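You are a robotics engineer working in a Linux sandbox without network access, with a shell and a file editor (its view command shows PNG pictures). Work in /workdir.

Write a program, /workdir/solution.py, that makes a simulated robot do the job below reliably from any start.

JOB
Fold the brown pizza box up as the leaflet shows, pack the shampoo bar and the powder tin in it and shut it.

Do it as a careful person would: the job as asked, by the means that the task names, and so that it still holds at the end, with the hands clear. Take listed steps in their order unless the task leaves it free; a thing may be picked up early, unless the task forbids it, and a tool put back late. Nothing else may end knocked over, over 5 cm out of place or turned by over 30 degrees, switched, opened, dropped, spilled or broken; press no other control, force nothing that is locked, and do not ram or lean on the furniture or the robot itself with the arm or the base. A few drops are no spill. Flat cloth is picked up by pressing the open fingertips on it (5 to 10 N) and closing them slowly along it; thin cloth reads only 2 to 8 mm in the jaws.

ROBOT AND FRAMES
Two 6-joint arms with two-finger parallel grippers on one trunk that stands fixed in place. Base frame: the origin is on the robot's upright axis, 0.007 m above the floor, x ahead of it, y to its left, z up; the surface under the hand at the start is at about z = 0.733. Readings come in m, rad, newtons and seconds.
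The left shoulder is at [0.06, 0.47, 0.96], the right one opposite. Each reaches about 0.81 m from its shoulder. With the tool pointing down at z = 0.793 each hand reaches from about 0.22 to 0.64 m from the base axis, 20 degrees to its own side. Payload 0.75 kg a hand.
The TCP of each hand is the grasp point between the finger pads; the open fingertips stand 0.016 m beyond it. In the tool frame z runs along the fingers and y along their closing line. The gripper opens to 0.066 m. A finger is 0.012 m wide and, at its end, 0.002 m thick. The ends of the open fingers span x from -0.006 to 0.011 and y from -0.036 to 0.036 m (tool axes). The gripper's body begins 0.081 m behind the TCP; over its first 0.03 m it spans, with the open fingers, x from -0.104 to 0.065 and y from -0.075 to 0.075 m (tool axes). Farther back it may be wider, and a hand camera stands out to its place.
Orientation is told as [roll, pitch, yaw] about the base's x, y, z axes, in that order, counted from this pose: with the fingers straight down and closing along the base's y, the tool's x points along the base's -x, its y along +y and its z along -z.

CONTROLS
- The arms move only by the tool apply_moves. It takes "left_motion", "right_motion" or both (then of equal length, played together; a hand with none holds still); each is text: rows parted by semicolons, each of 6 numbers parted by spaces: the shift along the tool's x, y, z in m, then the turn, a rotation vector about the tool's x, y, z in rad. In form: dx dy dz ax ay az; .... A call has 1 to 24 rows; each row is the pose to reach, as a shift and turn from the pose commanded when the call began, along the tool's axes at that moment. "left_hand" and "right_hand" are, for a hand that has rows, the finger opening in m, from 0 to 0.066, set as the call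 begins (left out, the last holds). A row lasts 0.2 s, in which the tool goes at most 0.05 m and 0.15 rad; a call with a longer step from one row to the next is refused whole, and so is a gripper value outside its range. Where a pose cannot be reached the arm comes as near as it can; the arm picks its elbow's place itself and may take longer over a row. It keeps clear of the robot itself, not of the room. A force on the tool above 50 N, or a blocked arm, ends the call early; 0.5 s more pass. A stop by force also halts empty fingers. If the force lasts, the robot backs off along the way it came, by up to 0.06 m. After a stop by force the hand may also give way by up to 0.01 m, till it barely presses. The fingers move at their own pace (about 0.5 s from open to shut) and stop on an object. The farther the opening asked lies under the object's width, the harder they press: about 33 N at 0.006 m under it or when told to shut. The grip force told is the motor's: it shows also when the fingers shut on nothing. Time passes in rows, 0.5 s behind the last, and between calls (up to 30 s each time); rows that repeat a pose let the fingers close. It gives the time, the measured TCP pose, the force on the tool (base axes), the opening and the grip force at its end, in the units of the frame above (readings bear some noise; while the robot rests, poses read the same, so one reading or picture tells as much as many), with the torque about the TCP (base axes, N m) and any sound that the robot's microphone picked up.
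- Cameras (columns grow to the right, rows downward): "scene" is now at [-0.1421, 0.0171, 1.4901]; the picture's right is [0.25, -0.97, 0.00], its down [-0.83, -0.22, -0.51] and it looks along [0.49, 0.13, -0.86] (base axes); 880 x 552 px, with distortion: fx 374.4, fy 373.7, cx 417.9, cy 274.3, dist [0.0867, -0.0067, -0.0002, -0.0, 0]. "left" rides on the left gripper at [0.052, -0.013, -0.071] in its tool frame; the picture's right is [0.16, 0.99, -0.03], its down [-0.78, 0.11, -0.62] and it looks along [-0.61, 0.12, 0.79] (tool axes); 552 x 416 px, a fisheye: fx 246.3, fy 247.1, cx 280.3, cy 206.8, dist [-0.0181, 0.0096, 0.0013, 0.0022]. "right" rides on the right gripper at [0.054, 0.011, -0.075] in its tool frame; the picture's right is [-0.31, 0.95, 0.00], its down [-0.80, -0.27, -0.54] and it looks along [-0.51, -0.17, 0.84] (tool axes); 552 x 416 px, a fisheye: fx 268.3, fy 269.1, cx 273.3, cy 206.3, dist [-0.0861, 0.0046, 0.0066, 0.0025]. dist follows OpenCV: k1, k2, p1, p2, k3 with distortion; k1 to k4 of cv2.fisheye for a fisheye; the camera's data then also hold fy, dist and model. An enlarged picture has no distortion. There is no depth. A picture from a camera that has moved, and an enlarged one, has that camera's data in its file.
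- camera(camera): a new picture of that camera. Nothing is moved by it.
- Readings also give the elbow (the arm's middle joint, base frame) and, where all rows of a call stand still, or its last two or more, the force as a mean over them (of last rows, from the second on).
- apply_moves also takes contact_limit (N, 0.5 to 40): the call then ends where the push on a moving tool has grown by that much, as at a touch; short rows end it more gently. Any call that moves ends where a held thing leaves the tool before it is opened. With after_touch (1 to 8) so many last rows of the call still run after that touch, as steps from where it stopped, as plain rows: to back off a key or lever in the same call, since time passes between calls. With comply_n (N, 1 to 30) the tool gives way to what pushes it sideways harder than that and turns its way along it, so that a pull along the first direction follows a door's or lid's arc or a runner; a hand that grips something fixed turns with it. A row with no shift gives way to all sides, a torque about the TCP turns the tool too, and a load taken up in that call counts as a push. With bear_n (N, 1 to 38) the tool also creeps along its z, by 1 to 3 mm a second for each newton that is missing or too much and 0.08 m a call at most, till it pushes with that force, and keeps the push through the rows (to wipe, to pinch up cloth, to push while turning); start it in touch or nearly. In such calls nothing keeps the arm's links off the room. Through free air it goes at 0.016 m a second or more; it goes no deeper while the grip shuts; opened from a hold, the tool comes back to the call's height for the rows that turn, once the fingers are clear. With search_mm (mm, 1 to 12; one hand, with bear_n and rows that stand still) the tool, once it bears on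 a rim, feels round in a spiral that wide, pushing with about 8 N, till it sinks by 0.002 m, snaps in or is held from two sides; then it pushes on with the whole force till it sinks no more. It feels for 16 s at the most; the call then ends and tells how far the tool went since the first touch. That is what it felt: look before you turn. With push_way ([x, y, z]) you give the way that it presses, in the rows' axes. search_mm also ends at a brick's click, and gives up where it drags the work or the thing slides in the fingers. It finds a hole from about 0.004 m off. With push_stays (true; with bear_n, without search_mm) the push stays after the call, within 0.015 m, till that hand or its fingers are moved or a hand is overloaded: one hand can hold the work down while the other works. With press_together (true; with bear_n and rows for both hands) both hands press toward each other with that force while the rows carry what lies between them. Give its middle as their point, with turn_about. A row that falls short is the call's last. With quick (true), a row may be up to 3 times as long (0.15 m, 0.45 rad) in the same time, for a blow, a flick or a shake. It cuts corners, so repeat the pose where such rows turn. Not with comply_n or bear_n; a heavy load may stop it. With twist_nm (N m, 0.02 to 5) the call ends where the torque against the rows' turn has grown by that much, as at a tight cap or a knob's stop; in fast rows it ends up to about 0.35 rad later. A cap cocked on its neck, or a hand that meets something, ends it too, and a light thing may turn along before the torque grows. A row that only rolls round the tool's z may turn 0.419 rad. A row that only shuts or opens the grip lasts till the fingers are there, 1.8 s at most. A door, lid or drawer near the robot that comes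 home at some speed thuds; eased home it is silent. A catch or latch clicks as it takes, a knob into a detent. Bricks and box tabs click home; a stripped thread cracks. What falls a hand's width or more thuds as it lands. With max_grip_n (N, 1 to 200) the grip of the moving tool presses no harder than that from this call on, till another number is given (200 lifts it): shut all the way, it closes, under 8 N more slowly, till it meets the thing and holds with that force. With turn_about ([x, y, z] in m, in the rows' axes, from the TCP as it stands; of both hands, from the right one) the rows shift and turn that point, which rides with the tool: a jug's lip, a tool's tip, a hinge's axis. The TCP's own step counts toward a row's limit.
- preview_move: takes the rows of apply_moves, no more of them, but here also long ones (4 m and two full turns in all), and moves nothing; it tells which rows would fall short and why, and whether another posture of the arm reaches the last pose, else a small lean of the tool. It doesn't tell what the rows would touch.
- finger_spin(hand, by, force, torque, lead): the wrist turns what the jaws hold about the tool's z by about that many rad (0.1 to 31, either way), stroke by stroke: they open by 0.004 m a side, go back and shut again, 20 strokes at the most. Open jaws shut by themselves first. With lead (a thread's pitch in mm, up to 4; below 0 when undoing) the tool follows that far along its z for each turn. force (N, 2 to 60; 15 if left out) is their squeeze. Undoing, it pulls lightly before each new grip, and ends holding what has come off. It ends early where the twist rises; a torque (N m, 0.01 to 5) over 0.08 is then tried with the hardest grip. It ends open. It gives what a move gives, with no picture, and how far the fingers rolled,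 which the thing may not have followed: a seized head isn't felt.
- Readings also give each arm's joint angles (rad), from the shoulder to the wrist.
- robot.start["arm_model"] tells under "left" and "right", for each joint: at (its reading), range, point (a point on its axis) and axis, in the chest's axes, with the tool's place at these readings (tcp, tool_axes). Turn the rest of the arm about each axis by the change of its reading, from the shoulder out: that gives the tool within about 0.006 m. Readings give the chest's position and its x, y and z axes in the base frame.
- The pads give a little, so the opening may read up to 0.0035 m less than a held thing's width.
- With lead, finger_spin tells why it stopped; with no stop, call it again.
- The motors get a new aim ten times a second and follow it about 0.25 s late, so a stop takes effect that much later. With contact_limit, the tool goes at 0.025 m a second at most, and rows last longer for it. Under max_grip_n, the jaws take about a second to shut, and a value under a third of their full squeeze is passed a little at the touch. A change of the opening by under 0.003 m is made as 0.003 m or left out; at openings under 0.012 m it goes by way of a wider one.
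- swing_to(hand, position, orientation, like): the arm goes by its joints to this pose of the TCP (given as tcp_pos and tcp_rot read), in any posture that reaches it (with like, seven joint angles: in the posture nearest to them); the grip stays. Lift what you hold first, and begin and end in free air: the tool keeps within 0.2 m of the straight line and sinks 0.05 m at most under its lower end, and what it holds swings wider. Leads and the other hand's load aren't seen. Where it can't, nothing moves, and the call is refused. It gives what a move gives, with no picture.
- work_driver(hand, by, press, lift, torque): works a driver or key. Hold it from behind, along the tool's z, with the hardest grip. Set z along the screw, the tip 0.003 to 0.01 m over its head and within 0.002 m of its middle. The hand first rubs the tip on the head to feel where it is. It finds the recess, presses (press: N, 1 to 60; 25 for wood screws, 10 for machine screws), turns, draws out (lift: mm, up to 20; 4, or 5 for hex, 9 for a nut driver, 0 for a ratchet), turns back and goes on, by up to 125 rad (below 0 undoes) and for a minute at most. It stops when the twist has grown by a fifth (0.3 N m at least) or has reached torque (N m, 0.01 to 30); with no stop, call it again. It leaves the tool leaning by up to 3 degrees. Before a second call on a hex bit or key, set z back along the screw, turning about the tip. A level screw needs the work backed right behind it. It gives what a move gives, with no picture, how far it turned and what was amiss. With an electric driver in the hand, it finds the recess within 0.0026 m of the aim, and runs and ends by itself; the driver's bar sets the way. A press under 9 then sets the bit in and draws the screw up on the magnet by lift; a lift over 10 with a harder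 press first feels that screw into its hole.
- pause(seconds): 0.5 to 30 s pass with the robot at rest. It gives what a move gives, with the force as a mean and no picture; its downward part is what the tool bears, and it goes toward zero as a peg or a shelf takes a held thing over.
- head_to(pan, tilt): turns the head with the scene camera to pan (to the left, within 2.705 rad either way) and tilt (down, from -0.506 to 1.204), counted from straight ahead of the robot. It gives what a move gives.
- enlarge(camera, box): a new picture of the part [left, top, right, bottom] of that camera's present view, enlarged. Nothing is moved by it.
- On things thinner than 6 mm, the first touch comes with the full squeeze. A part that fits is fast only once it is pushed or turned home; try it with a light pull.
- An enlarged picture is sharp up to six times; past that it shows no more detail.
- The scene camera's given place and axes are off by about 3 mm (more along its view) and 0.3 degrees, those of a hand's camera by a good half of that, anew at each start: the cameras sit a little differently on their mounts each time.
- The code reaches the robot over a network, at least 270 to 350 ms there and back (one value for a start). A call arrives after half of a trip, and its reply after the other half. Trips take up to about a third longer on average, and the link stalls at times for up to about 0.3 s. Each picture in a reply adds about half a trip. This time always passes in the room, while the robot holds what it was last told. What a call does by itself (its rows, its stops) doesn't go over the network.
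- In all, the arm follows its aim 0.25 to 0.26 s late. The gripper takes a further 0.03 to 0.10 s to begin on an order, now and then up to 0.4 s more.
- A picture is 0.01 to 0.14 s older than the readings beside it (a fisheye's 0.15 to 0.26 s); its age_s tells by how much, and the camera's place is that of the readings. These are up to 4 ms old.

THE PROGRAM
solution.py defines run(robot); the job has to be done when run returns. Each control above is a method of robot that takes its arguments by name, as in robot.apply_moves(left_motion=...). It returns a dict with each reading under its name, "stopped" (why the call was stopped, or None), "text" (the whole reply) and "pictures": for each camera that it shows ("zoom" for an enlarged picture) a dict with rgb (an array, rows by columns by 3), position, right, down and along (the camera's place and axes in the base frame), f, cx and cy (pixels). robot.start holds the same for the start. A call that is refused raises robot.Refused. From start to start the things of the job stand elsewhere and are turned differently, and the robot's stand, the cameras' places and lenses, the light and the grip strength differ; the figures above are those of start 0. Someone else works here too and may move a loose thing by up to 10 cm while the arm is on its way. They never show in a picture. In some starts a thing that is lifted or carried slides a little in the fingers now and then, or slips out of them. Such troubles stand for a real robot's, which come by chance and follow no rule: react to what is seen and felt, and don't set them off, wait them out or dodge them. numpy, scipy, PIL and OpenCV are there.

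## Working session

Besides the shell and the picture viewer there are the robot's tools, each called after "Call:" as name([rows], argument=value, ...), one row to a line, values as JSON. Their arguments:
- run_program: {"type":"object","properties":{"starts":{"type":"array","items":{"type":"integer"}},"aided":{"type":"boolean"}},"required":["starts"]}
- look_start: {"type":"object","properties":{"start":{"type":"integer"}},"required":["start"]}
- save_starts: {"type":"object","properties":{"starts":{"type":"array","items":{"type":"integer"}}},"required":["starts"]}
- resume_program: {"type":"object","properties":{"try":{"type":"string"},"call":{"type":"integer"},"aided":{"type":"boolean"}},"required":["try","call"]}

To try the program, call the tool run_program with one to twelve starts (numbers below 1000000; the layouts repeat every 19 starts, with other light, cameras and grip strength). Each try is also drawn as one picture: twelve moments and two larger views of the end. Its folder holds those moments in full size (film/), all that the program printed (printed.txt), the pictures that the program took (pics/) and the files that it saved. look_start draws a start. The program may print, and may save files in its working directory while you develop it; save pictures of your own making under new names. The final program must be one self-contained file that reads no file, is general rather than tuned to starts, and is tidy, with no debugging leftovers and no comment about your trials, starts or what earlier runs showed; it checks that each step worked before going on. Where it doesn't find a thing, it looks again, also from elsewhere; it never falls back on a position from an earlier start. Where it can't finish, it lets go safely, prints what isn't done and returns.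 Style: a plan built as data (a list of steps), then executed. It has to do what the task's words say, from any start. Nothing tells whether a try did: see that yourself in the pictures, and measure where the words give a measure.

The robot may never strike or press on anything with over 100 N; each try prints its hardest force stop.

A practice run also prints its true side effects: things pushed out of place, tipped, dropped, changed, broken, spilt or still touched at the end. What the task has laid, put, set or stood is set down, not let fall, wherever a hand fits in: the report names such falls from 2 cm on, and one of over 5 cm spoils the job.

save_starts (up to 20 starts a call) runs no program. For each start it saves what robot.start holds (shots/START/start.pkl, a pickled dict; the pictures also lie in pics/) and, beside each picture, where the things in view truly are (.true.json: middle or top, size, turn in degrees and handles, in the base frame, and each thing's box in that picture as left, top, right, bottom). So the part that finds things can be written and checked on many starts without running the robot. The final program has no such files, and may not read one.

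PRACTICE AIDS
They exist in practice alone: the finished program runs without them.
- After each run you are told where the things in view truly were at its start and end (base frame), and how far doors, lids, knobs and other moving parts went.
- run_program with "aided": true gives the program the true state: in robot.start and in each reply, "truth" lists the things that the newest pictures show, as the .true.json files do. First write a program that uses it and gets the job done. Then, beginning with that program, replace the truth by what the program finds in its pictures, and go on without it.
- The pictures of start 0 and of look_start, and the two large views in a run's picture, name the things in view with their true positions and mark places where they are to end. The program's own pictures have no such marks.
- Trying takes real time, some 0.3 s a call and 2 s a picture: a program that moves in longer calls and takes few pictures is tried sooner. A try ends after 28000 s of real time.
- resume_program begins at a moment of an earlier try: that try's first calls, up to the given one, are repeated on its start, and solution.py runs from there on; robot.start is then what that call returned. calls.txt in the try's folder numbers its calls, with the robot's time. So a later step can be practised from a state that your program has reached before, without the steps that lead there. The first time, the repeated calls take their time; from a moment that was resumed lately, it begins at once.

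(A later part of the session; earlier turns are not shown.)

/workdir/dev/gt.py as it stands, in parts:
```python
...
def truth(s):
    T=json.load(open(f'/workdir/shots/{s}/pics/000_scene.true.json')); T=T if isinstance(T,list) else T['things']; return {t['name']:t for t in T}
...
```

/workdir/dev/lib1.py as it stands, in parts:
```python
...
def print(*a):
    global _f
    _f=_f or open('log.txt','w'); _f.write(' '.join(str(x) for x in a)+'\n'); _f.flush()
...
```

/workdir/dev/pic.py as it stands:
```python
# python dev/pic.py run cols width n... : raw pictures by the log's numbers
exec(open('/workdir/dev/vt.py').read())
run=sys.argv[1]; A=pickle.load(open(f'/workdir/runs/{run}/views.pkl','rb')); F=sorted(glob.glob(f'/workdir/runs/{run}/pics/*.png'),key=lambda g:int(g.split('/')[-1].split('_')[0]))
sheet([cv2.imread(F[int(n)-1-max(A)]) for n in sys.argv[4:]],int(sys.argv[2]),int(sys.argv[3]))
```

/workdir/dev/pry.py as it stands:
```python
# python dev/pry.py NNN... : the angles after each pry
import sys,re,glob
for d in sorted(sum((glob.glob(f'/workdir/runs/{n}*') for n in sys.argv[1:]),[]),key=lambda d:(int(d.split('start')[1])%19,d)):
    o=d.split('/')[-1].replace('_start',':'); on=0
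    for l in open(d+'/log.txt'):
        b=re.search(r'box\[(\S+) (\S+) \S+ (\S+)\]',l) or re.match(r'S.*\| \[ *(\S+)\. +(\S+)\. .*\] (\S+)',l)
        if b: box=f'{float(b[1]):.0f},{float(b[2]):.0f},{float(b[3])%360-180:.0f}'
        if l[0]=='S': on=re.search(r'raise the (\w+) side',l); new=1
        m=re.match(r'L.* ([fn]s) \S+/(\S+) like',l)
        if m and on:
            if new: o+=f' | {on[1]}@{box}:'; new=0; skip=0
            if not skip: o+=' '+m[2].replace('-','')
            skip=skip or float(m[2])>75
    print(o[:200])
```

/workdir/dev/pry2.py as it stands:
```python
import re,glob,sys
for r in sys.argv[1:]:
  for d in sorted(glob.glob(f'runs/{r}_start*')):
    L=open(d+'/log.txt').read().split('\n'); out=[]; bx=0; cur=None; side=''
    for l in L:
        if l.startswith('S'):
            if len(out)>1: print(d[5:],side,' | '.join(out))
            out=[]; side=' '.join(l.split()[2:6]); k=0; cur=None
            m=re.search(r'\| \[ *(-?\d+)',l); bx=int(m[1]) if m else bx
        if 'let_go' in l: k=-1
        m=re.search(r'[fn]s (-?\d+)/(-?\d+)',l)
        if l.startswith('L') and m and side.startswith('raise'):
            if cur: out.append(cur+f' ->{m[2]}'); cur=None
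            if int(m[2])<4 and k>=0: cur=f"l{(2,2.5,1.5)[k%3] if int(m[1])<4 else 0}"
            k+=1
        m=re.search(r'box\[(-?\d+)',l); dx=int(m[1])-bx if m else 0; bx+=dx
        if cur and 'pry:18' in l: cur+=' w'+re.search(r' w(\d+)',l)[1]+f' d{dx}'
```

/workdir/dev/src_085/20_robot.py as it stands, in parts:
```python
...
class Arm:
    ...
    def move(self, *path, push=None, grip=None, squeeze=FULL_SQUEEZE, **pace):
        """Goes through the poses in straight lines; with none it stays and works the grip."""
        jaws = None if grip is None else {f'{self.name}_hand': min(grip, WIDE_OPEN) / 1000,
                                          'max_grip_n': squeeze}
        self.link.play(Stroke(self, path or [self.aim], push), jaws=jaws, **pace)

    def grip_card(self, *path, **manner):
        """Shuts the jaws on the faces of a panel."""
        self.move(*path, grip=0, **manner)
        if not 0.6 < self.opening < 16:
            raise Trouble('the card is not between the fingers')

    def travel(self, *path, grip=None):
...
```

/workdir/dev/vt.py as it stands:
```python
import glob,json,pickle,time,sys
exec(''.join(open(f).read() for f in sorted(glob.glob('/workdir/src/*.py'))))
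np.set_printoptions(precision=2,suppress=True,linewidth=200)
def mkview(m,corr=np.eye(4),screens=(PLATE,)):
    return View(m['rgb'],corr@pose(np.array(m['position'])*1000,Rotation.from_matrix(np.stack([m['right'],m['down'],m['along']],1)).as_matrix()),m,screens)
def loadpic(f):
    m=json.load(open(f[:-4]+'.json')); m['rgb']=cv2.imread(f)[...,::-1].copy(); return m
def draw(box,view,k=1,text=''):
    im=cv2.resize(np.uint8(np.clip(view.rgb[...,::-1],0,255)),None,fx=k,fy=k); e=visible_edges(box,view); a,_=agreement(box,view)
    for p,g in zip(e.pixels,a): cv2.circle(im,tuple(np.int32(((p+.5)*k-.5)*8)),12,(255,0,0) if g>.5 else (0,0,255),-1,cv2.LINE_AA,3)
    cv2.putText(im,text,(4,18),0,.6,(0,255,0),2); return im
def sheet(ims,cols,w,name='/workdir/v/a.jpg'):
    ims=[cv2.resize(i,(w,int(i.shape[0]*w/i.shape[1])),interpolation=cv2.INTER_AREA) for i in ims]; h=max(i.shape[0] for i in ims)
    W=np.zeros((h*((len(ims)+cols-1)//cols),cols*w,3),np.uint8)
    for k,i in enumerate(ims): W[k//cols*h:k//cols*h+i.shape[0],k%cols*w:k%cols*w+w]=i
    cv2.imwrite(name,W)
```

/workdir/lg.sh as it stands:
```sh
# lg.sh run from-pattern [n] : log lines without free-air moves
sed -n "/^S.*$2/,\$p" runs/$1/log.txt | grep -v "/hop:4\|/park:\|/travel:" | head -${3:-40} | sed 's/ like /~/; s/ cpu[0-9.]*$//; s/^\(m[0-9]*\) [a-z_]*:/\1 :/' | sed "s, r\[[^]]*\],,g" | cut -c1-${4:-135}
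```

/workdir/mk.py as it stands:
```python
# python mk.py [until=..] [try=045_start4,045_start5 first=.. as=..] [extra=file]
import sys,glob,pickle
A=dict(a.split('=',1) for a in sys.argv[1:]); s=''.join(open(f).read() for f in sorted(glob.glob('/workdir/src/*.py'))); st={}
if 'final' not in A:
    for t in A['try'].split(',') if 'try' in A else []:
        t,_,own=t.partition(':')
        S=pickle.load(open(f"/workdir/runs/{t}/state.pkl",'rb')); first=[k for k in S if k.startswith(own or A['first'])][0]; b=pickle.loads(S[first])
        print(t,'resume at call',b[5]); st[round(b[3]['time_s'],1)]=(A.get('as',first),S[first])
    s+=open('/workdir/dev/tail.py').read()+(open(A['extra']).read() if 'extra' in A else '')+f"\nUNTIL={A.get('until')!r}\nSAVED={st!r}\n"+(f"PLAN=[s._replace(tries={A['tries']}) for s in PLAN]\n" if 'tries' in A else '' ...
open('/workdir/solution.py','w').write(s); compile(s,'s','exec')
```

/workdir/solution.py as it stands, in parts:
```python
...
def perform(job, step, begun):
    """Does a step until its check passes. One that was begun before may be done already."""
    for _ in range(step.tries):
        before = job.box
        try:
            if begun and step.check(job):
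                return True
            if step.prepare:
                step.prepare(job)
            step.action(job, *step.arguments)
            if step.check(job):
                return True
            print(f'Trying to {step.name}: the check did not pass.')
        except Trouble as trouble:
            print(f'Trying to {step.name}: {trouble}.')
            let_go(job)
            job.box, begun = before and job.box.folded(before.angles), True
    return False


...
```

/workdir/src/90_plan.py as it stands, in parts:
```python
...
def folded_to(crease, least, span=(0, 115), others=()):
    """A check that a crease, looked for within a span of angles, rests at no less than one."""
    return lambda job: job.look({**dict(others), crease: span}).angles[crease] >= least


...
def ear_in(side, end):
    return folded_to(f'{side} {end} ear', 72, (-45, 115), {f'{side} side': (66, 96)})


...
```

Call:
resume_program(try="087_start40", call=175, aided=true)

```text
start 40: the program ran to its end; ended at 481 s after 60 calls; force stops 0; side effects: none; picture: runs/091_start40/film.png
truly, at the start (base frame, m): brown pizza box middle [0.41, -0.067, 0.741], turned 177.0 degrees; shampoo bar middle [0.423, 0.24, 0.754], turned 81.0 degrees; brown pizza box inside top [0.41, -0.069, 0.742], turned 177.0 degrees; powder tin middle [0.528, 0.192, 0.752], turned -56.0 degrees; brown pizza box right side middle [0.304, -0.061, 0.741], turned to -0.0 degrees (shut 90.0, open 0.0); goods tray middle [0.478, 0.224, 0.745], turned -106.0 degrees; brown pizza box right front ear middle [0.31, 0.041, 0.741], turned to -0.0 degrees (shut 90.0, open 0.0); brown pizza box right back ear middle [0.299, -0.161, 0.741], turned to 0.0 degrees (shut 90.0, open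 0.0); brown pizza box front wall middle [0.416, 0.034, 0.741], turned to -0.0 degrees (shut 90.0, open 0.0); brown pizza box back wall middle [0.404, -0.167, 0.741], turned to -0.0 degrees (shut 90.0, open 0.0); laundry tub middle [0.564, 0.444, 0.783], turned -90.0 degrees; brown pizza box wall top middle [0.417, 0.061, 0.741], turned to -0.0 degrees (shut 90.0, open 0.0); brown pizza box inner wall middle [0.419, 0.088, 0.741], turned to 0.0 degrees (shut 90.0, open 0.0); brown pizza box right lid wing middle [0.304, -0.26, 0.741], turned to 0.0 degrees (shut 90.0, open 0.0); checked towel middle [0.588, 0.465, 0.766], its own corners [[0.5, 0.453, 0.744], [0.562, 0.376, 0.755], [0.712, 0.522, 0.809], [0.506, 0.431, 0.802]], 18% lying open; brown pizza box left side middle [0.515, -0.073, 0.741], turned to -0.0 degrees (shut 90.0, open 0.0)
truly, at the end (base frame, m): brown pizza box middle [0.42, -0.178, 0.741], turned 179.0 degrees; shampoo bar middle [0.423, 0.24, 0.754], turned 81.0 degrees; brown pizza box inside top [0.42, -0.18, 0.742], turned 179.0 degrees; powder tin middle [0.528, 0.192, 0.752], turned -56.0 degrees; brown pizza box right side middle [0.33, -0.176, 0.763], turned to 69.5 degrees (shut 90.0, open 0.0); brown pizza box right back ear middle [0.328, -0.277, 0.763], turned to -0.3 degrees (shut 90.0, open 0.0); brown pizza box right front ear middle [0.332, -0.074, 0.763], turned to 0.4 degrees (shut 90.0, open 0.0); brown pizza box back wall middle [0.418, -0.279, 0.741], turned to -0.0 degrees (shut 90.0, open 0.0); brown pizza box front wall middle [0.422, -0.077, 0.741], turned to 0.0 degrees (shut 90.0, open 0.0); brown pizza box wall top middle [0.423, -0.05, 0.741], turned to -0.0 degrees (shut 90.0, open 0.0); brown pizza box left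 side middle [0.505, -0.18, 0.764], turned to 81.0 degrees (shut 90.0, open 0.0); brown pizza box inner wall middle [0.423, -0.023, 0.741], turned to -0.0 degrees (shut 90.0, open 0.0); brown pizza box left back ear middle [0.507, -0.28, 0.764], turned to -9.4 degrees (shut 90.0, open 0.0); brown pizza box left front ear middle [0.512, -0.078, 0.764], turned to -9.4 degrees (shut 90.0, open 0.0); brown pizza box right lid wing middle [0.32, -0.375, 0.741], turned to 0.1 degrees (shut 90.0, open 0.0); brown pizza box lid middle [0.416, -0.374, 0.741], turned to 0.0 degrees (shut 90.0, open 0.0)
truly, parts that move: brown pizza box right side turns from 90 (shut) to 0 (open) degrees: -0 at the start, -0.1 to 124.8 on the way, 69.5 at the end; brown pizza box right front ear turns from 90 (shut) to 0 (open) degrees: -0 at the start, -0 to 0.7 on the way, 0.4 at the end; brown pizza box right back ear turns from 90 (shut) to 0 (open) degrees: 0 at the start, -3.1 to 0.2 on the way, -0.3 at the end; brown pizza box front wall turns from 90 (shut) to 0 (open) degrees: -0 at the start, -0 to 0.7 on the way, 0 at the end; brown pizza box back wall turns from 90 (shut) to 0 (open) degrees: -0 at the start, -2.3 to 0.3 on the way, -0 at the end; brown pizza box wall top turns from 90 (shut) to 0 (open) degrees: -0 at the start, -0 to -0 on the way, -0 at the end; brown pizza box inner wall turns from 90 (shut) to 0 (open) degrees: 0 at the start, 0 to 0 on the way, -0 at the end; brown pizza box right lid wing turns from 90 (shut) to 0 (open) degrees: 0 at the start, 0 to 0.1 on the way, 0.1 at the end
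```

```bash
cd /workdir && python dev/pry2.py 091; python dev/pry.py 091; sh lg.sh 087_start47 "fold the flap" 22 150 | cut -d' ' -f2-; grep "nfe [0-9-]*/" runs/087_start45/log.txt | cut -c1-100
```

```text
091:40 | near@386,-185,1: 1 17 28 43 90
t1469 fold the flap | [376.  -9. 744.] -175.0 top=90 fs=89 ns=89 ffe=90 nfe=90 fbe=84 nbe=84 fw=89 roll=90 bw=30 lid=6 fwi=92 nwi=92 flap=-4
pic142 err[-1.9  3.8  1. ] ~0.91
:11/brace:3 l [-2 67.5 79.2] e[-2 1.5 3.2] w66.1 F[-4 3 4]
:11/brace:3 l [-0.8 66.8 75.3] e[-0.8 0.8 -0.7] w66.1 F[-3 2 3]
:11/brace:3 l [-0.7 66.7 75.7] e[-0.7 0.7 -0.3] w66.1 F[-4 5 3]
pic143 err[-1.9  3.6  0.9] ~0.91
:11/brace:3 l [-0 64.6 51.8] e[-0 -1.4 0.8] w65.8 F[-4 3 4]
:11/brace:3 l [0.6 64.9 49.7] e[0.6 -1.1 -1.3] w66.1 F[1 -2 20] box[376 -7 745 -175]
:14/behind_lid:4 r [-45.2 -322.6 248.2] e[-5.2 -2.6 -1.8] w44.1 F[-5 0 -1]
:14/behind_lid:8 r [-4.4 -295.1 151.2] e[-4.4 0.7 2.4] w50.2 F[0 0 2]
:14/behind_lid:9 r [-4.3 -295.3 149.2] e[-4.3 0.5 0.4] w50.2 F[-6 -1 1]
pic144 err[-2.2  2.7  0.9] ~0.92
:16 r [0.5 -251.6 116.9] e[0.5 -0.8 -0.2] w50.2 F[1 -1 2]
:18/grip_card:2 r [-0.3 -229.5 146.4] e[-0.3 -1.7 0.4] w22.3 F[0 0 -4]
:19/ease_off:2 r [-1.3 -226 162.9] e[-1.3 1.7 -1.4] w2.0 F[2 3 -6] nbe=86 box[376 -7 748 -175]
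:19/open_wide:1 r [-1.7 -225.8 165.8] e[-1.7 2 1.5] w66.1 F[2 1 -4] box[376 -7 746 -175]
:19/draw_back:1 r [1.2 -265.2 225.5] e[1.2 -2.4 0.6] w66.1 F[0 1 -3] bw=34
:19/rise:1 r [0.9 -265.2 225.7] e[0.9 -2.3 0.8] w66.1 F[-1 1 -4]
:19/unwind:8 r [-124.1 -486 280.5] e[0.5 -1.5 1.6] w66.1 F[4 0 3]
:19/settle:4 r [-123.4 -485.8 276.4] e[1.2 -1.3 -2.5] w66.1 F[-5 0 -4]
:19/ease_off:2 l [-3 61.2 55.8] e[-3.2 -2.7 1.8] w66.1 F[1 -1 -3]
:19/open_wide:1 l [-2.9 61.1 56.1] e[-3 -2.8 2.1] w66.1 F[2 -2 -4]
L259 pic54 err[4.9 9.8 1.2] nfe -5/-4 nbe -4/-4 ns 79/79 like 0.89 cpu0.8
L328 pic69 err[ 4.9 10.   1. ] ns 78/77 nfe 72/79 like 0.88 cpu0.9
L342 pic72 err[4.8 9.4 0.3] ns 79/79 nfe 64/87 like 0.91 cpu0.9
L356 pic75 err[4.8 9.4 0.3] ns 79/79 nfe 79/88 like 0.93 cpu0.8
```

```bash
cd /workdir && python - <<'E'
import sys; sys.path.insert(0,'/workdir'); from ed import *
rep('''        self.move(*path, grip=0, **manner)
        if not 0.6''','''        self.move(*path, grip=0, **manner)
        if self.opening >= 16:
            self.move(rows=4)
        if not 0.6''',1)
rep('''    return folded_to(f'{side} {end} ear', 72, (-45, 115), {f'{side} side': (66, 96)})''','''    return folded_to(f'{side} {end} ear', 62, (-45, 115), {f'{side} side': (66, 96)})''',1)
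E
sh lg.sh 084_start36 "pack the tin" 22 150 | cut -d' ' -f2- | grep -v ":19"; python dev/pic.py 084_start36 4 440 139 140 141 142 146 149 150 151
```

```text
t1312 pack the tin | [ 376. -125.  737.] -179.0 top=91 fs=89 ns=89 ffe=90 nfe=90 fbe=82 nbe=82 fw=89 roll=90 bw=25 lid=4 fwi=92 nwi=95 flap=57
pic135 err[-7.5 -2.  -0.9] ~0.81
:10/hop:5 r [94.6 180.6 66.5] e[-1.1 -2.2 -3.5] w66.0 F[-6 -10 1]
pic141 err[-7.5 -1.9 -0.9] ~0.81
pic145 err[-7.5 -1.9 -0.9] ~0.81
:10/hop:5 r [59.7 165.1 60.5] e[1.9 -6.8 -9.5] w66.0 F[-6 -10 2]
:16 r [57.6 173.7 12.2] e[0.8 -0.2 3.2] w66.0 F[-4 -9 4]
:17 r [57.9 176.4 13 ] e[1.1 2.5 4 ] w54.8 F[-1 -1 2]
:22 r [33.2 -14.2 77 ] e[0.2 0.8 7 ] w54.8 F[4 7 -4]
pic151 err[-7.7 -2.1 -1.1] ~0.75
:27/set_down:1 r [32.5 -15.6 77.2] e[-0.5 -0.6 7.2] w54.8 F[4 7 -4]
:27/set_down:2 r [32.6 -15.9 14.4] e[-0.4 -0.9 5.4] w54.8 F[-3 -4 2]
:27/set_down:3 r [33.2 -14.9 13.8] e[0.2 0.1 4.8] w54.8 F[2 2 2]
:27/set_down:4 r [32.9 -15.1 14.1] e[-0.1 -0.1 5.1] w63.8 F[-1 -1 -1]
:27/set_down:5 r [34.4 -14.5 88.3] e[1.4 0.5 8.3] w63.8 F[1 2 -4]
```

View /workdir/v/a.jpg

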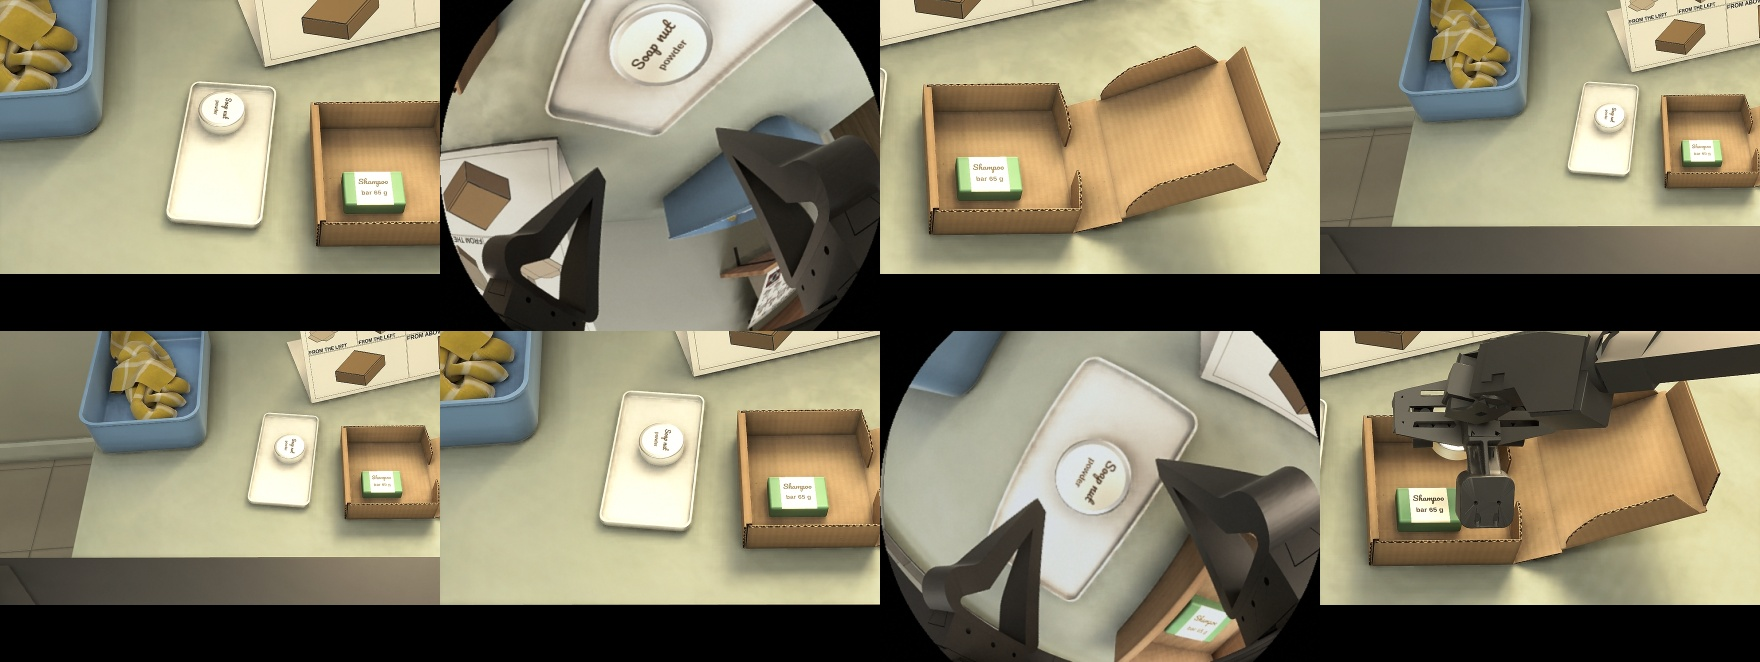

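```bash
cd /workdir && cat > /tmp/lf.py <<'E'
__name__='x'
exec(open('/workdir/dev/gt.py').read())
import collections
S=collections.defaultdict(list); ims=[]
for s in range(78):
    D=truth(s)
    for n in ('brown pizza box','shampoo bar','powder tin','goods tray','brown pizza box lid','brown pizza box right side'):
        if n in D: S[n].append(D[n]['size'])
for n,v in S.items(): print(n,len(v),np.min(v,0)*1000,np.max(v,0)*1000)
for s in (39,40,44,46,49,51,56,61,66,68,69,73):
    D=truth(s)
    if 'leaflet' not in D: continue
    l,t,r,b=[int(max(0,x)) for x in D['leaflet']['box']]; im=cv2.imread(f'/workdir/shots/{s}/pics/000_scene.png')[t:b,l:r]; ims.append(cv2.resize(im,(440,300),interpolation=cv2.INTER_CUBIC))
for s in range(38,78):
    D=truth(s)
    if 'leaflet' in D and len(ims)<12:
        l,t,r,b=[int(max(0,x)) for x in D['leaflet']['box']]; im=cv2.imread(f'/workdir/shots/{s}/pics/000_scene.png')[t:b,l:r]; ims.append(cv2.resize(im,(440,300),interpolation=cv2.INTER_CUBIC))
sheet(ims,4,400)
E
python /tmp/lf.py
```

```text
Traceback (most recent call last):
  File "/tmp/lf.py", line 8, in <module>
    if n in D: S[n].append(D[n]['size'])
                           ~~~~^^^^^^^^
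KeyError: 'size'
```

View /workdir/v/a.jpg

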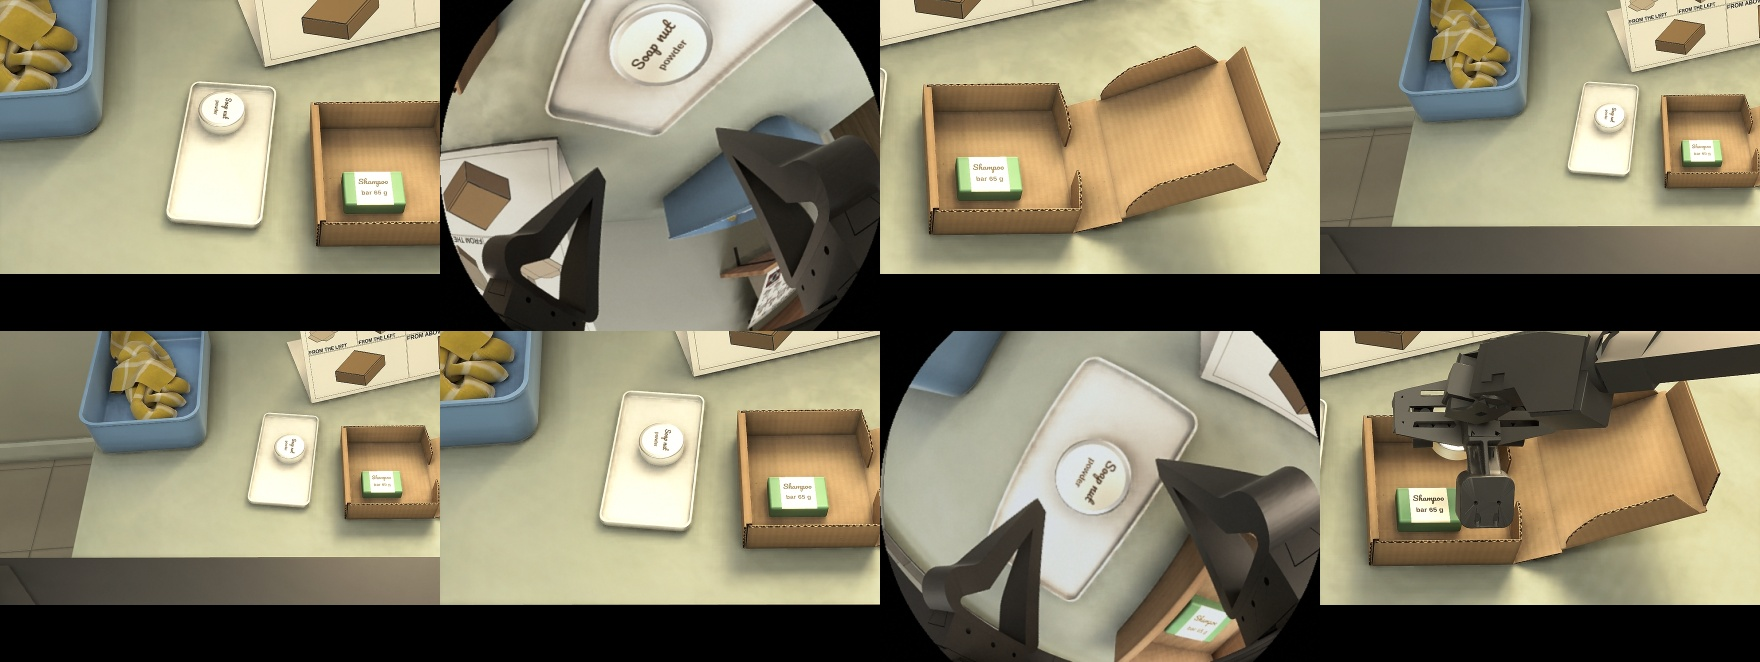

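```bash
cd /workdir && sed -i "s/if n in D: S/if 'size' in D.get(n,{}): S/" /tmp/lf.py && python - <<'E'
import json
T=json.load(open('/workdir/shots/39/pics/000_scene.true.json')); T=T if isinstance(T,list) else T['things']
print([t for t in T if t['name']=='leaflet'])
E
python /tmp/lf.py
```

```text
[{'name': 'leaflet', 'centre': [0.645, -0.35, 0.879], 'size': [0.42, 0.193, 0.265], 'yaw': -111.0, 'tilt': 0, 'foot_top_z': [0.746, 1.011], 'box': [392, 124, 592, 272]}]
brown pizza box 78 [163. 153.   3.] [163. 153.   3.]
shampoo bar 78 [67. 44. 18.] [78. 52. 22.]
powder tin 78 [51. 51. 19.] [59. 59. 22.]
goods tray 66 [106. 181.  11.] [122. 209.  13.]
```

View /workdir/v/a.jpg

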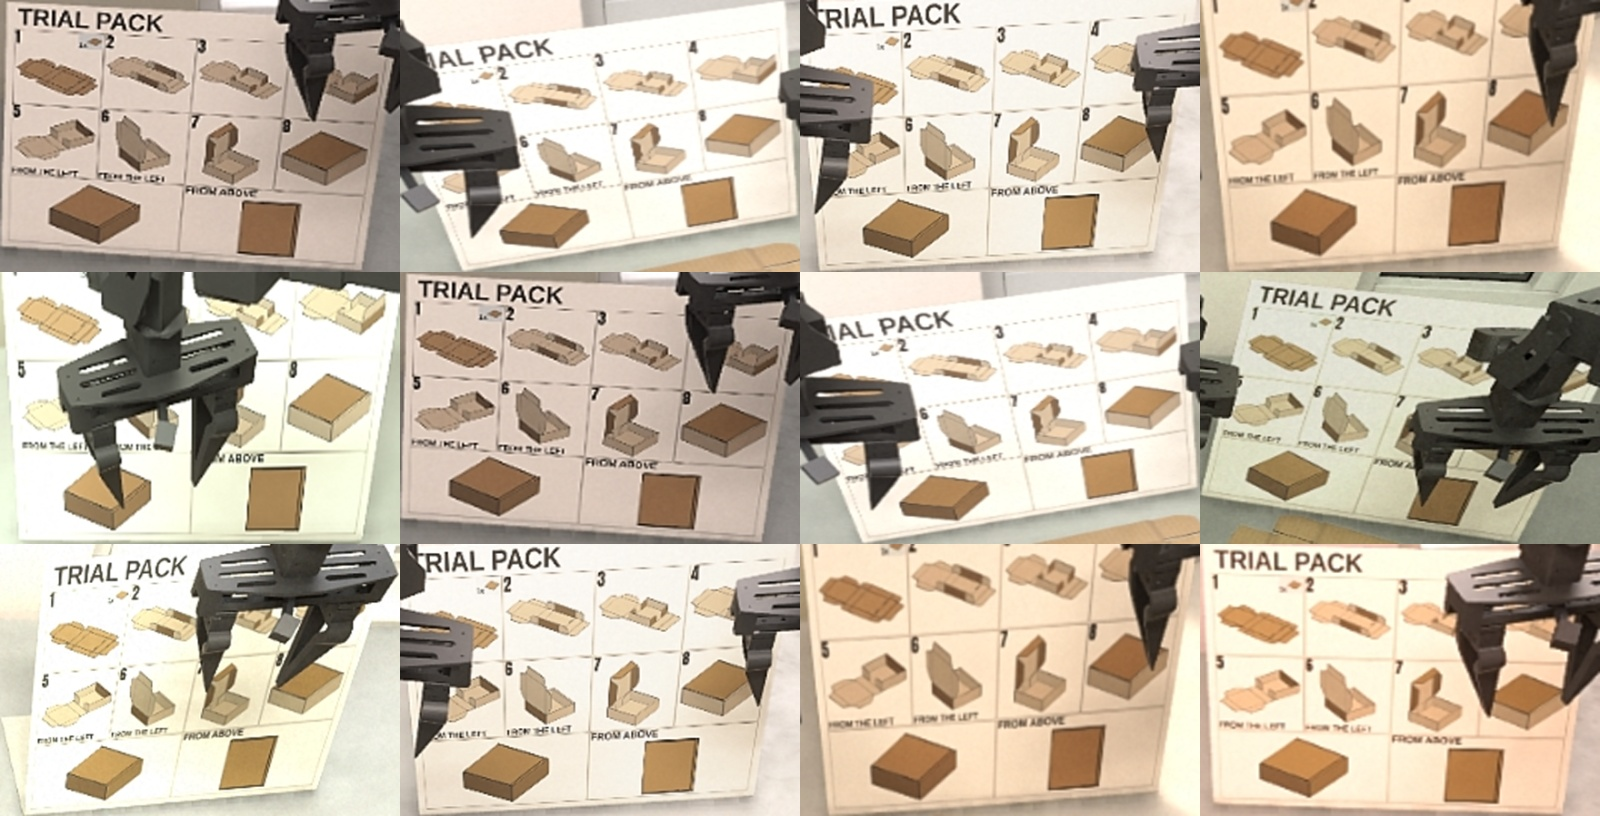

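```bash
cd /workdir && python - <<'E'
import sys; sys.path.insert(0,'/workdir'); from ed import *
rep("        except Trouble as trouble:\n            print(f'Trying","        except (Trouble, ValueError, cv2.error) as trouble:\n            print(f'Trying",1)
E
python mk.py && rm -rf dev/src_092 && cp -r src dev/src_092 && awk 'length>102{print FILENAME": "FNR": "length}' src/*.py; python -m pyflakes solution.py 2>/dev/null | head
```

```text
src/50_job.py: 90: 104
```

Call:
run_program(starts=[42,43,46,48,49,50,51,53,77,60,64,55], aided=true)

```text
start 42: the program ran to its end; ended at 1371 s after 683 calls; force stops 0; side effects: none; picture: runs/092_start42/film.png
truly, at the start (base frame, m): brown pizza box middle [0.344, -0.149, 0.746], turned 175.0 degrees; shampoo bar middle [0.433, 0.139, 0.759], turned 73.0 degrees; brown pizza box inside top [0.344, -0.151, 0.748], turned 175.0 degrees; powder tin middle [0.422, 0.228, 0.759], turned 35.0 degrees; brown pizza box left side middle [0.449, -0.159, 0.746], turned to -0.0 degrees (shut 90.0, open 0.0); brown pizza box front wall middle [0.353, -0.049, 0.746], turned to -0.0 degrees (shut 90.0, open 0.0); brown pizza box back wall middle [0.335, -0.25, 0.746], turned to -0.0 degrees (shut 90.0, open 0.0); brown pizza box left front ear middle [0.458, -0.057, 0.746], turned to -0.0 degrees (shut 90.0, open 0.0); brown pizza box left back ear middle [0.44, -0.259, 0.746], turned to 0.0 degrees (shut 90.0, open 0.0); brown pizza box wall top middle [0.356, -0.022, 0.746], turned to -0.0 degrees (shut 90.0, open 0.0); brown pizza box right side middle [0.239, -0.14, 0.746], turned to -0.0 degrees (shut 90.0, open 0.0); brown pizza box inner wall middle [0.358, 0.005, 0.746], turned to 0.0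 degrees (shut 90.0, open 0.0); brown pizza box right front ear middle [0.248, -0.038, 0.746], turned to -0.0 degrees (shut 90.0, open 0.0); goods tray middle [0.444, 0.186, 0.751], turned 0.0 degrees; brown pizza box right back ear middle [0.23, -0.24, 0.746], turned to 0.0 degrees (shut 90.0, open 0.0); brown pizza box lid middle [0.326, -0.345, 0.746], turned to 0.0 degrees (shut 90.0, open 0.0)
truly, at the end (base frame, m): brown pizza box middle [0.364, -0.032, 0.746], turned -178.0 degrees; brown pizza box inside top [0.364, -0.033, 0.748], turned -178.0 degrees; powder tin middle [0.398, -0.045, 0.758], turned 22.0 degrees; laundry tub middle [0.637, 0.403, 0.786], turned -91.0 degrees; checked towel middle [0.653, 0.427, 0.777], its own corners [[0.564, 0.415, 0.75], [0.619, 0.329, 0.759], [0.772, 0.508, 0.829], [0.578, 0.393, 0.815]], 18% lying open; goods tray middle [0.444, 0.186, 0.751], turned 0.0 degrees
truly, parts that move: brown pizza box left side turns from 90 (shut) to 0 (open) degrees: -0 at the start, -0 to 138.3 on the way, 89.7 at the end; brown pizza box front wall turns from 90 (shut) to 0 (open) degrees: -0 at the start, -2.3 to 90.7 on the way, 89.4 at the end; brown pizza box back wall turns from 90 (shut) to 0 (open) degrees: -0 at the start, -1.1 to 90.5 on the way, 87.5 at the end; brown pizza box left front ear turns from 90 (shut) to 0 (open) degrees: -0 at the start, -11.8 to 151.5 on the way, 89.6 at the end; brown pizza box left back ear turns from 90 (shut) to 0 (open) degrees: 0 at the start, -11.8 to 154.3 on the way, 89.4 at the end; brown pizza box wall top turns from 90 (shut) to 0 (open) degrees: -0 at the start, -0.1 to 97.3 on the way, 91.4 at the end; brown pizza box right side turns from 90 (shut) to 0 (open) degrees: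 -0 at the start, -0 to 141 on the way, 89.7 at the end; brown pizza box inner wall turns from 90 (shut) to 0 (open) degrees: 0 at the start, 0 to 105 on the way, 87.8 at the end
The box is folded, packed and shut.

start 43: the program ran to its end; ended at 1368 s after 682 calls; force stops 0; side effects: none; picture: runs/092_start43/film.png
truly, at the start (base frame, m): brown pizza box middle [0.338, -0.111, 0.741], turned -166.0 degrees; shampoo bar middle [0.477, 0.174, 0.753], turned -84.0 degrees; brown pizza box inside top [0.338, -0.113, 0.742], turned -166.0 degrees; powder tin middle [0.567, 0.211, 0.753], turned -62.0 degrees; brown pizza box back wall middle [0.362, -0.209, 0.741], turned to -0.0 degrees (shut 90.0, open 0.0); brown pizza box right side middle [0.235, -0.137, 0.741], turned to -0.0 degrees (shut 90.0, open 0.0); brown pizza box right back ear middle [0.26, -0.234, 0.741], turned to 0.0 degrees (shut 90.0, open 0.0); goods tray middle [0.511, 0.192, 0.746], turned -87.0 degrees; brown pizza box front wall middle [0.313, -0.014, 0.741], turned to -0.0 degrees (shut 90.0, open 0.0); brown pizza box left side middle [0.44, -0.086, 0.741], turned to -0.0 degrees (shut 90.0, open 0.0); brown pizza box inner wall middle [0.3, 0.039, 0.741], turned to 0.0 degrees (shut 90.0, open 0.0); brown pizza box left back ear middle [0.465, -0.183, 0.741], turned to 0.0 degrees (shut 90.0, open 0.0); brown pizza box left front ear middle [0.415, 0.014, 0.741], turned to -0.0 degrees (shut 90.0, open 0.0); brown pizza box right front ear middle [0.211, -0.038, 0.741], turned to -0.0 degrees (shut 90.0, open 0.0); brown pizza box wall top middle [0.307, 0.013, 0.741], turned to -0.0 degrees (shut 90.0, open 0.0); brown pizza box lid middle [0.386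, -0.302, 0.741], turned to 0.0 degrees (shut 90.0, open 0.0)
truly, at the end (base frame, m): brown pizza box middle [0.364, -0.045, 0.741], turned -175.0 degrees; brown pizza box inside top [0.364, -0.047, 0.742], turned -175.0 degrees; powder tin middle [0.4, -0.057, 0.752], turned -132.0 degrees; laundry tub middle [0.595, 0.452, 0.782], turned -87.0 degrees; checked towel middle [0.614, 0.477, 0.769], its own corners [[0.535, 0.453, 0.744], [0.594, 0.38, 0.762], [0.722, 0.561, 0.83], [0.593, 0.425, 0.77]], 17% lying open
truly, parts that move: brown pizza box back wall turns from 90 (shut) to 0 (open) degrees: -0 at the start, -1.5 to 90.5 on the way, 87.5 at the end; brown pizza box right side turns from 90 (shut) to 0 (open) degrees: -0 at the start, -0 to 140.5 on the way, 89.8 at the end; brown pizza box right back ear turns from 90 (shut) to 0 (open) degrees: 0 at the start, -13.5 to 154 on the way, 89.4 at the end; brown pizza box front wall turns from 90 (shut) to 0 (open) degrees: -0 at the start, -1.5 to 90.9 on the way, 89.4 at the end; brown pizza box left side turns from 90 (shut) to 0 (open) degrees: -0 at the start, -0 to 141.9 on the way, 89.8 at the end; brown pizza box inner wall turns from 90 (shut) to 0 (open) degrees: 0 at the start, 0 to 112.3 on the way, 84.7 at the end; brown pizza box left back ear turns from 90 (shut) to 0 (open) degrees: 0 at the start, -15.9 to 154.9 on the way, 89.4 at the end; brown pizza box left front ear turns from 90 (shut) to 0 (open) degrees: -0 at the start, -15.9 to 154.2 on the way, 89.6 at the end
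The box is folded, packed and shut.

start 46: the program ran to its end; ended at 1412 s after 698 calls; force stops 0; side effects: none; picture: runs/092_start46/film.png
truly, at the start (base frame, m): brown pizza box middle [0.43, -0.122, 0.743], turned -145.0 degrees; shampoo bar middle [0.397, 0.113, 0.755], turned -121.0 degrees; brown pizza box inside top [0.431, -0.123, 0.744], turned -145.0 degrees; powder tin middle [0.334, 0.134, 0.756], turned -135.0 degrees; brown pizza box right back ear middle [0.4, -0.264, 0.743], turned to 0.0 degrees (shut 90.0, open 0.0); brown pizza box back wall middle [0.487, -0.205, 0.743], turned to 0.0 degrees (shut 90.0, open 0.0); brown pizza box right side middle [0.343, -0.181, 0.743], turned to 0.0 degrees (shut 90.0, open 0.0); brown pizza box right lid wing middle [0.464, -0.34, 0.743], turned to 0.0 degrees (shut 90.0, open 0.0); goods tray middle [0.376, 0.123, 0.747], turned 89.0 degrees; brown pizza box lid middle [0.541, -0.283, 0.743], turned to 0.0 degrees (shut 90.0, open 0.0); brown pizza box inner wall middle [0.342, 0.006, 0.743], turned to -0.0 degrees (shut 90.0, open 0.0); brown pizza box left back ear middle [0.574, -0.144, 0.743], turned to 0.0 degrees (shut 90.0, open 0.0); brown pizza box right front ear middle [0.285, -0.097, 0.743], turned to -0.0 degrees (shut 90.0, open 0.0); brown pizza box wall top middle [0.357, -0.016, 0.743], turned to -0.0 degrees (shut 90.0, open 0.0); brown pizza box left lid wing middle [0.621, -0.232, 0.743], turned to 0.0 degrees (shut 90.0, open 0.0); brown pizza box front wall middle [0.373, -0.038, 0.743], turned to -0.0 degrees (shut 90.0, open 0.0)
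truly, at the end (base frame, m): brown pizza box middle [0.364, -0.037, 0.743], turned -176.0 degrees; shampoo bar middle [0.394, -0.047, 0.754], turned -82.0 degrees; brown pizza box inside top [0.364, -0.039, 0.744], turned -176.0 degrees; powder tin middle [0.33, -0.034, 0.754], turned -161.0 degrees; checked towel middle [0.399, 0.451, 0.768], its own corners [[0.342, 0.398, 0.746], [0.433, 0.359, 0.755], [0.458, 0.583, 0.775], [0.364, 0.387, 0.809]], 18% lying open; laundry tub middle [0.396, 0.422, 0.783], turned -58.0 degrees
truly, parts that move: brown pizza box right back ear turns from 90 (shut) to 0 (open) degrees: 0 at the start, -13.5 to 153.9 on the way, 89.4 at the end; brown pizza box back wall turns from 90 (shut) to 0 (open) degrees: 0 at the start, -1.9 to 90.5 on the way, 87.6 at the end; brown pizza box right side turns from 90 (shut) to 0 (open) degrees: 0 at the start, 0 to 141 on the way, 89.6 at the end; brown pizza box right lid wing turns from 90 (shut) to 0 (open) degrees: 0 at the start, -0.2 to 168.7 on the way, 92.5 at the end; brown pizza box lid turns from 90 (shut) to 0 (open) degrees: 0 at the start, -0.2 to 94.9 on the way, 94.9 at the end; brown pizza box inner wall turns from 90 (shut) to 0 (open) degrees: -0 at the start, -0 to 108.5 on the way, 87.7 at the end; brown pizza box left back ear turns from 90 (shut) to 0 (open) degrees: 0 at the start, -23.1 to 153.3 on the way, 89.4 at the end; brown pizza box right front ear turns from 90 (shut) to 0 (open) degrees: -0 at the start, -13.5 to 150.3 on the way, 89.6 at the end
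The box is folded, packed and shut.

start 48: the program ran to its end; ended at 1432 s after 691 calls; force stops 0; side effects: none; picture: runs/092_start48/film.png
truly, at the start (base frame, m): brown pizza box middle [0.449, -0.085, 0.748], turned 144.0 degrees; shampoo bar middle [0.378, 0.162, 0.76], turned -104.0 degrees; brown pizza box inside top [0.448, -0.086, 0.749], turned 144.0 degrees; powder tin middle [0.457, 0.185, 0.76], turned 168.0 degrees; brown pizza box right back ear middle [0.305, -0.103, 0.748], turned to 0.0 degrees (shut 90.0, open 0.0); brown pizza box back wall middle [0.389, -0.166, 0.748], turned to -0.0 degrees (shut 90.0, open 0.0); brown pizza box right lid wing middle [0.254, -0.189, 0.748], turned to 0.0 degrees (shut 90.0, open 0.0); brown pizza box right side middle [0.364, -0.022, 0.748], turned to -0.0 degrees (shut 90.0, open 0.0); brown pizza box lid middle [0.333, -0.243, 0.748], turned to 0.0 degrees (shut 90.0, open 0.0); goods tray middle [0.414, 0.156, 0.753], turned -82.0 degrees; brown pizza box left back ear middle [0.475, -0.228, 0.748], turned to 0.0 degrees (shut 90.0, open 0.0); brown pizza box left lid wing middle [0.408, -0.302, 0.748], turned to 0.0 degrees (shut 90.0, open 0.0); brown pizza box lid flap middle [0.279, -0.316, 0.748], turned to 0.0 degrees (shut 90.0, open 0.0); brown pizza box left side middle [0.534, -0.147, 0.748], turned to -0.0 degrees (shut 90.0, open 0.0); brown pizza box right front ear middle [0.425, 0.06, 0.748], turned to -0.0 degrees (shut 90.0, open 0.0); brown pizza box front wall middle [0.509, -0.003, 0.748], turned to -0.0 degrees (shut 90.0, open 0.0)
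truly, at the end (base frame, m): brown pizza box middle [0.366, -0.04, 0.748], turned -176.0 degrees; brown pizza box inside top [0.366, -0.042, 0.749], turned -176.0 degrees; powder tin middle [0.403, -0.071, 0.759], turned -174.0 degrees
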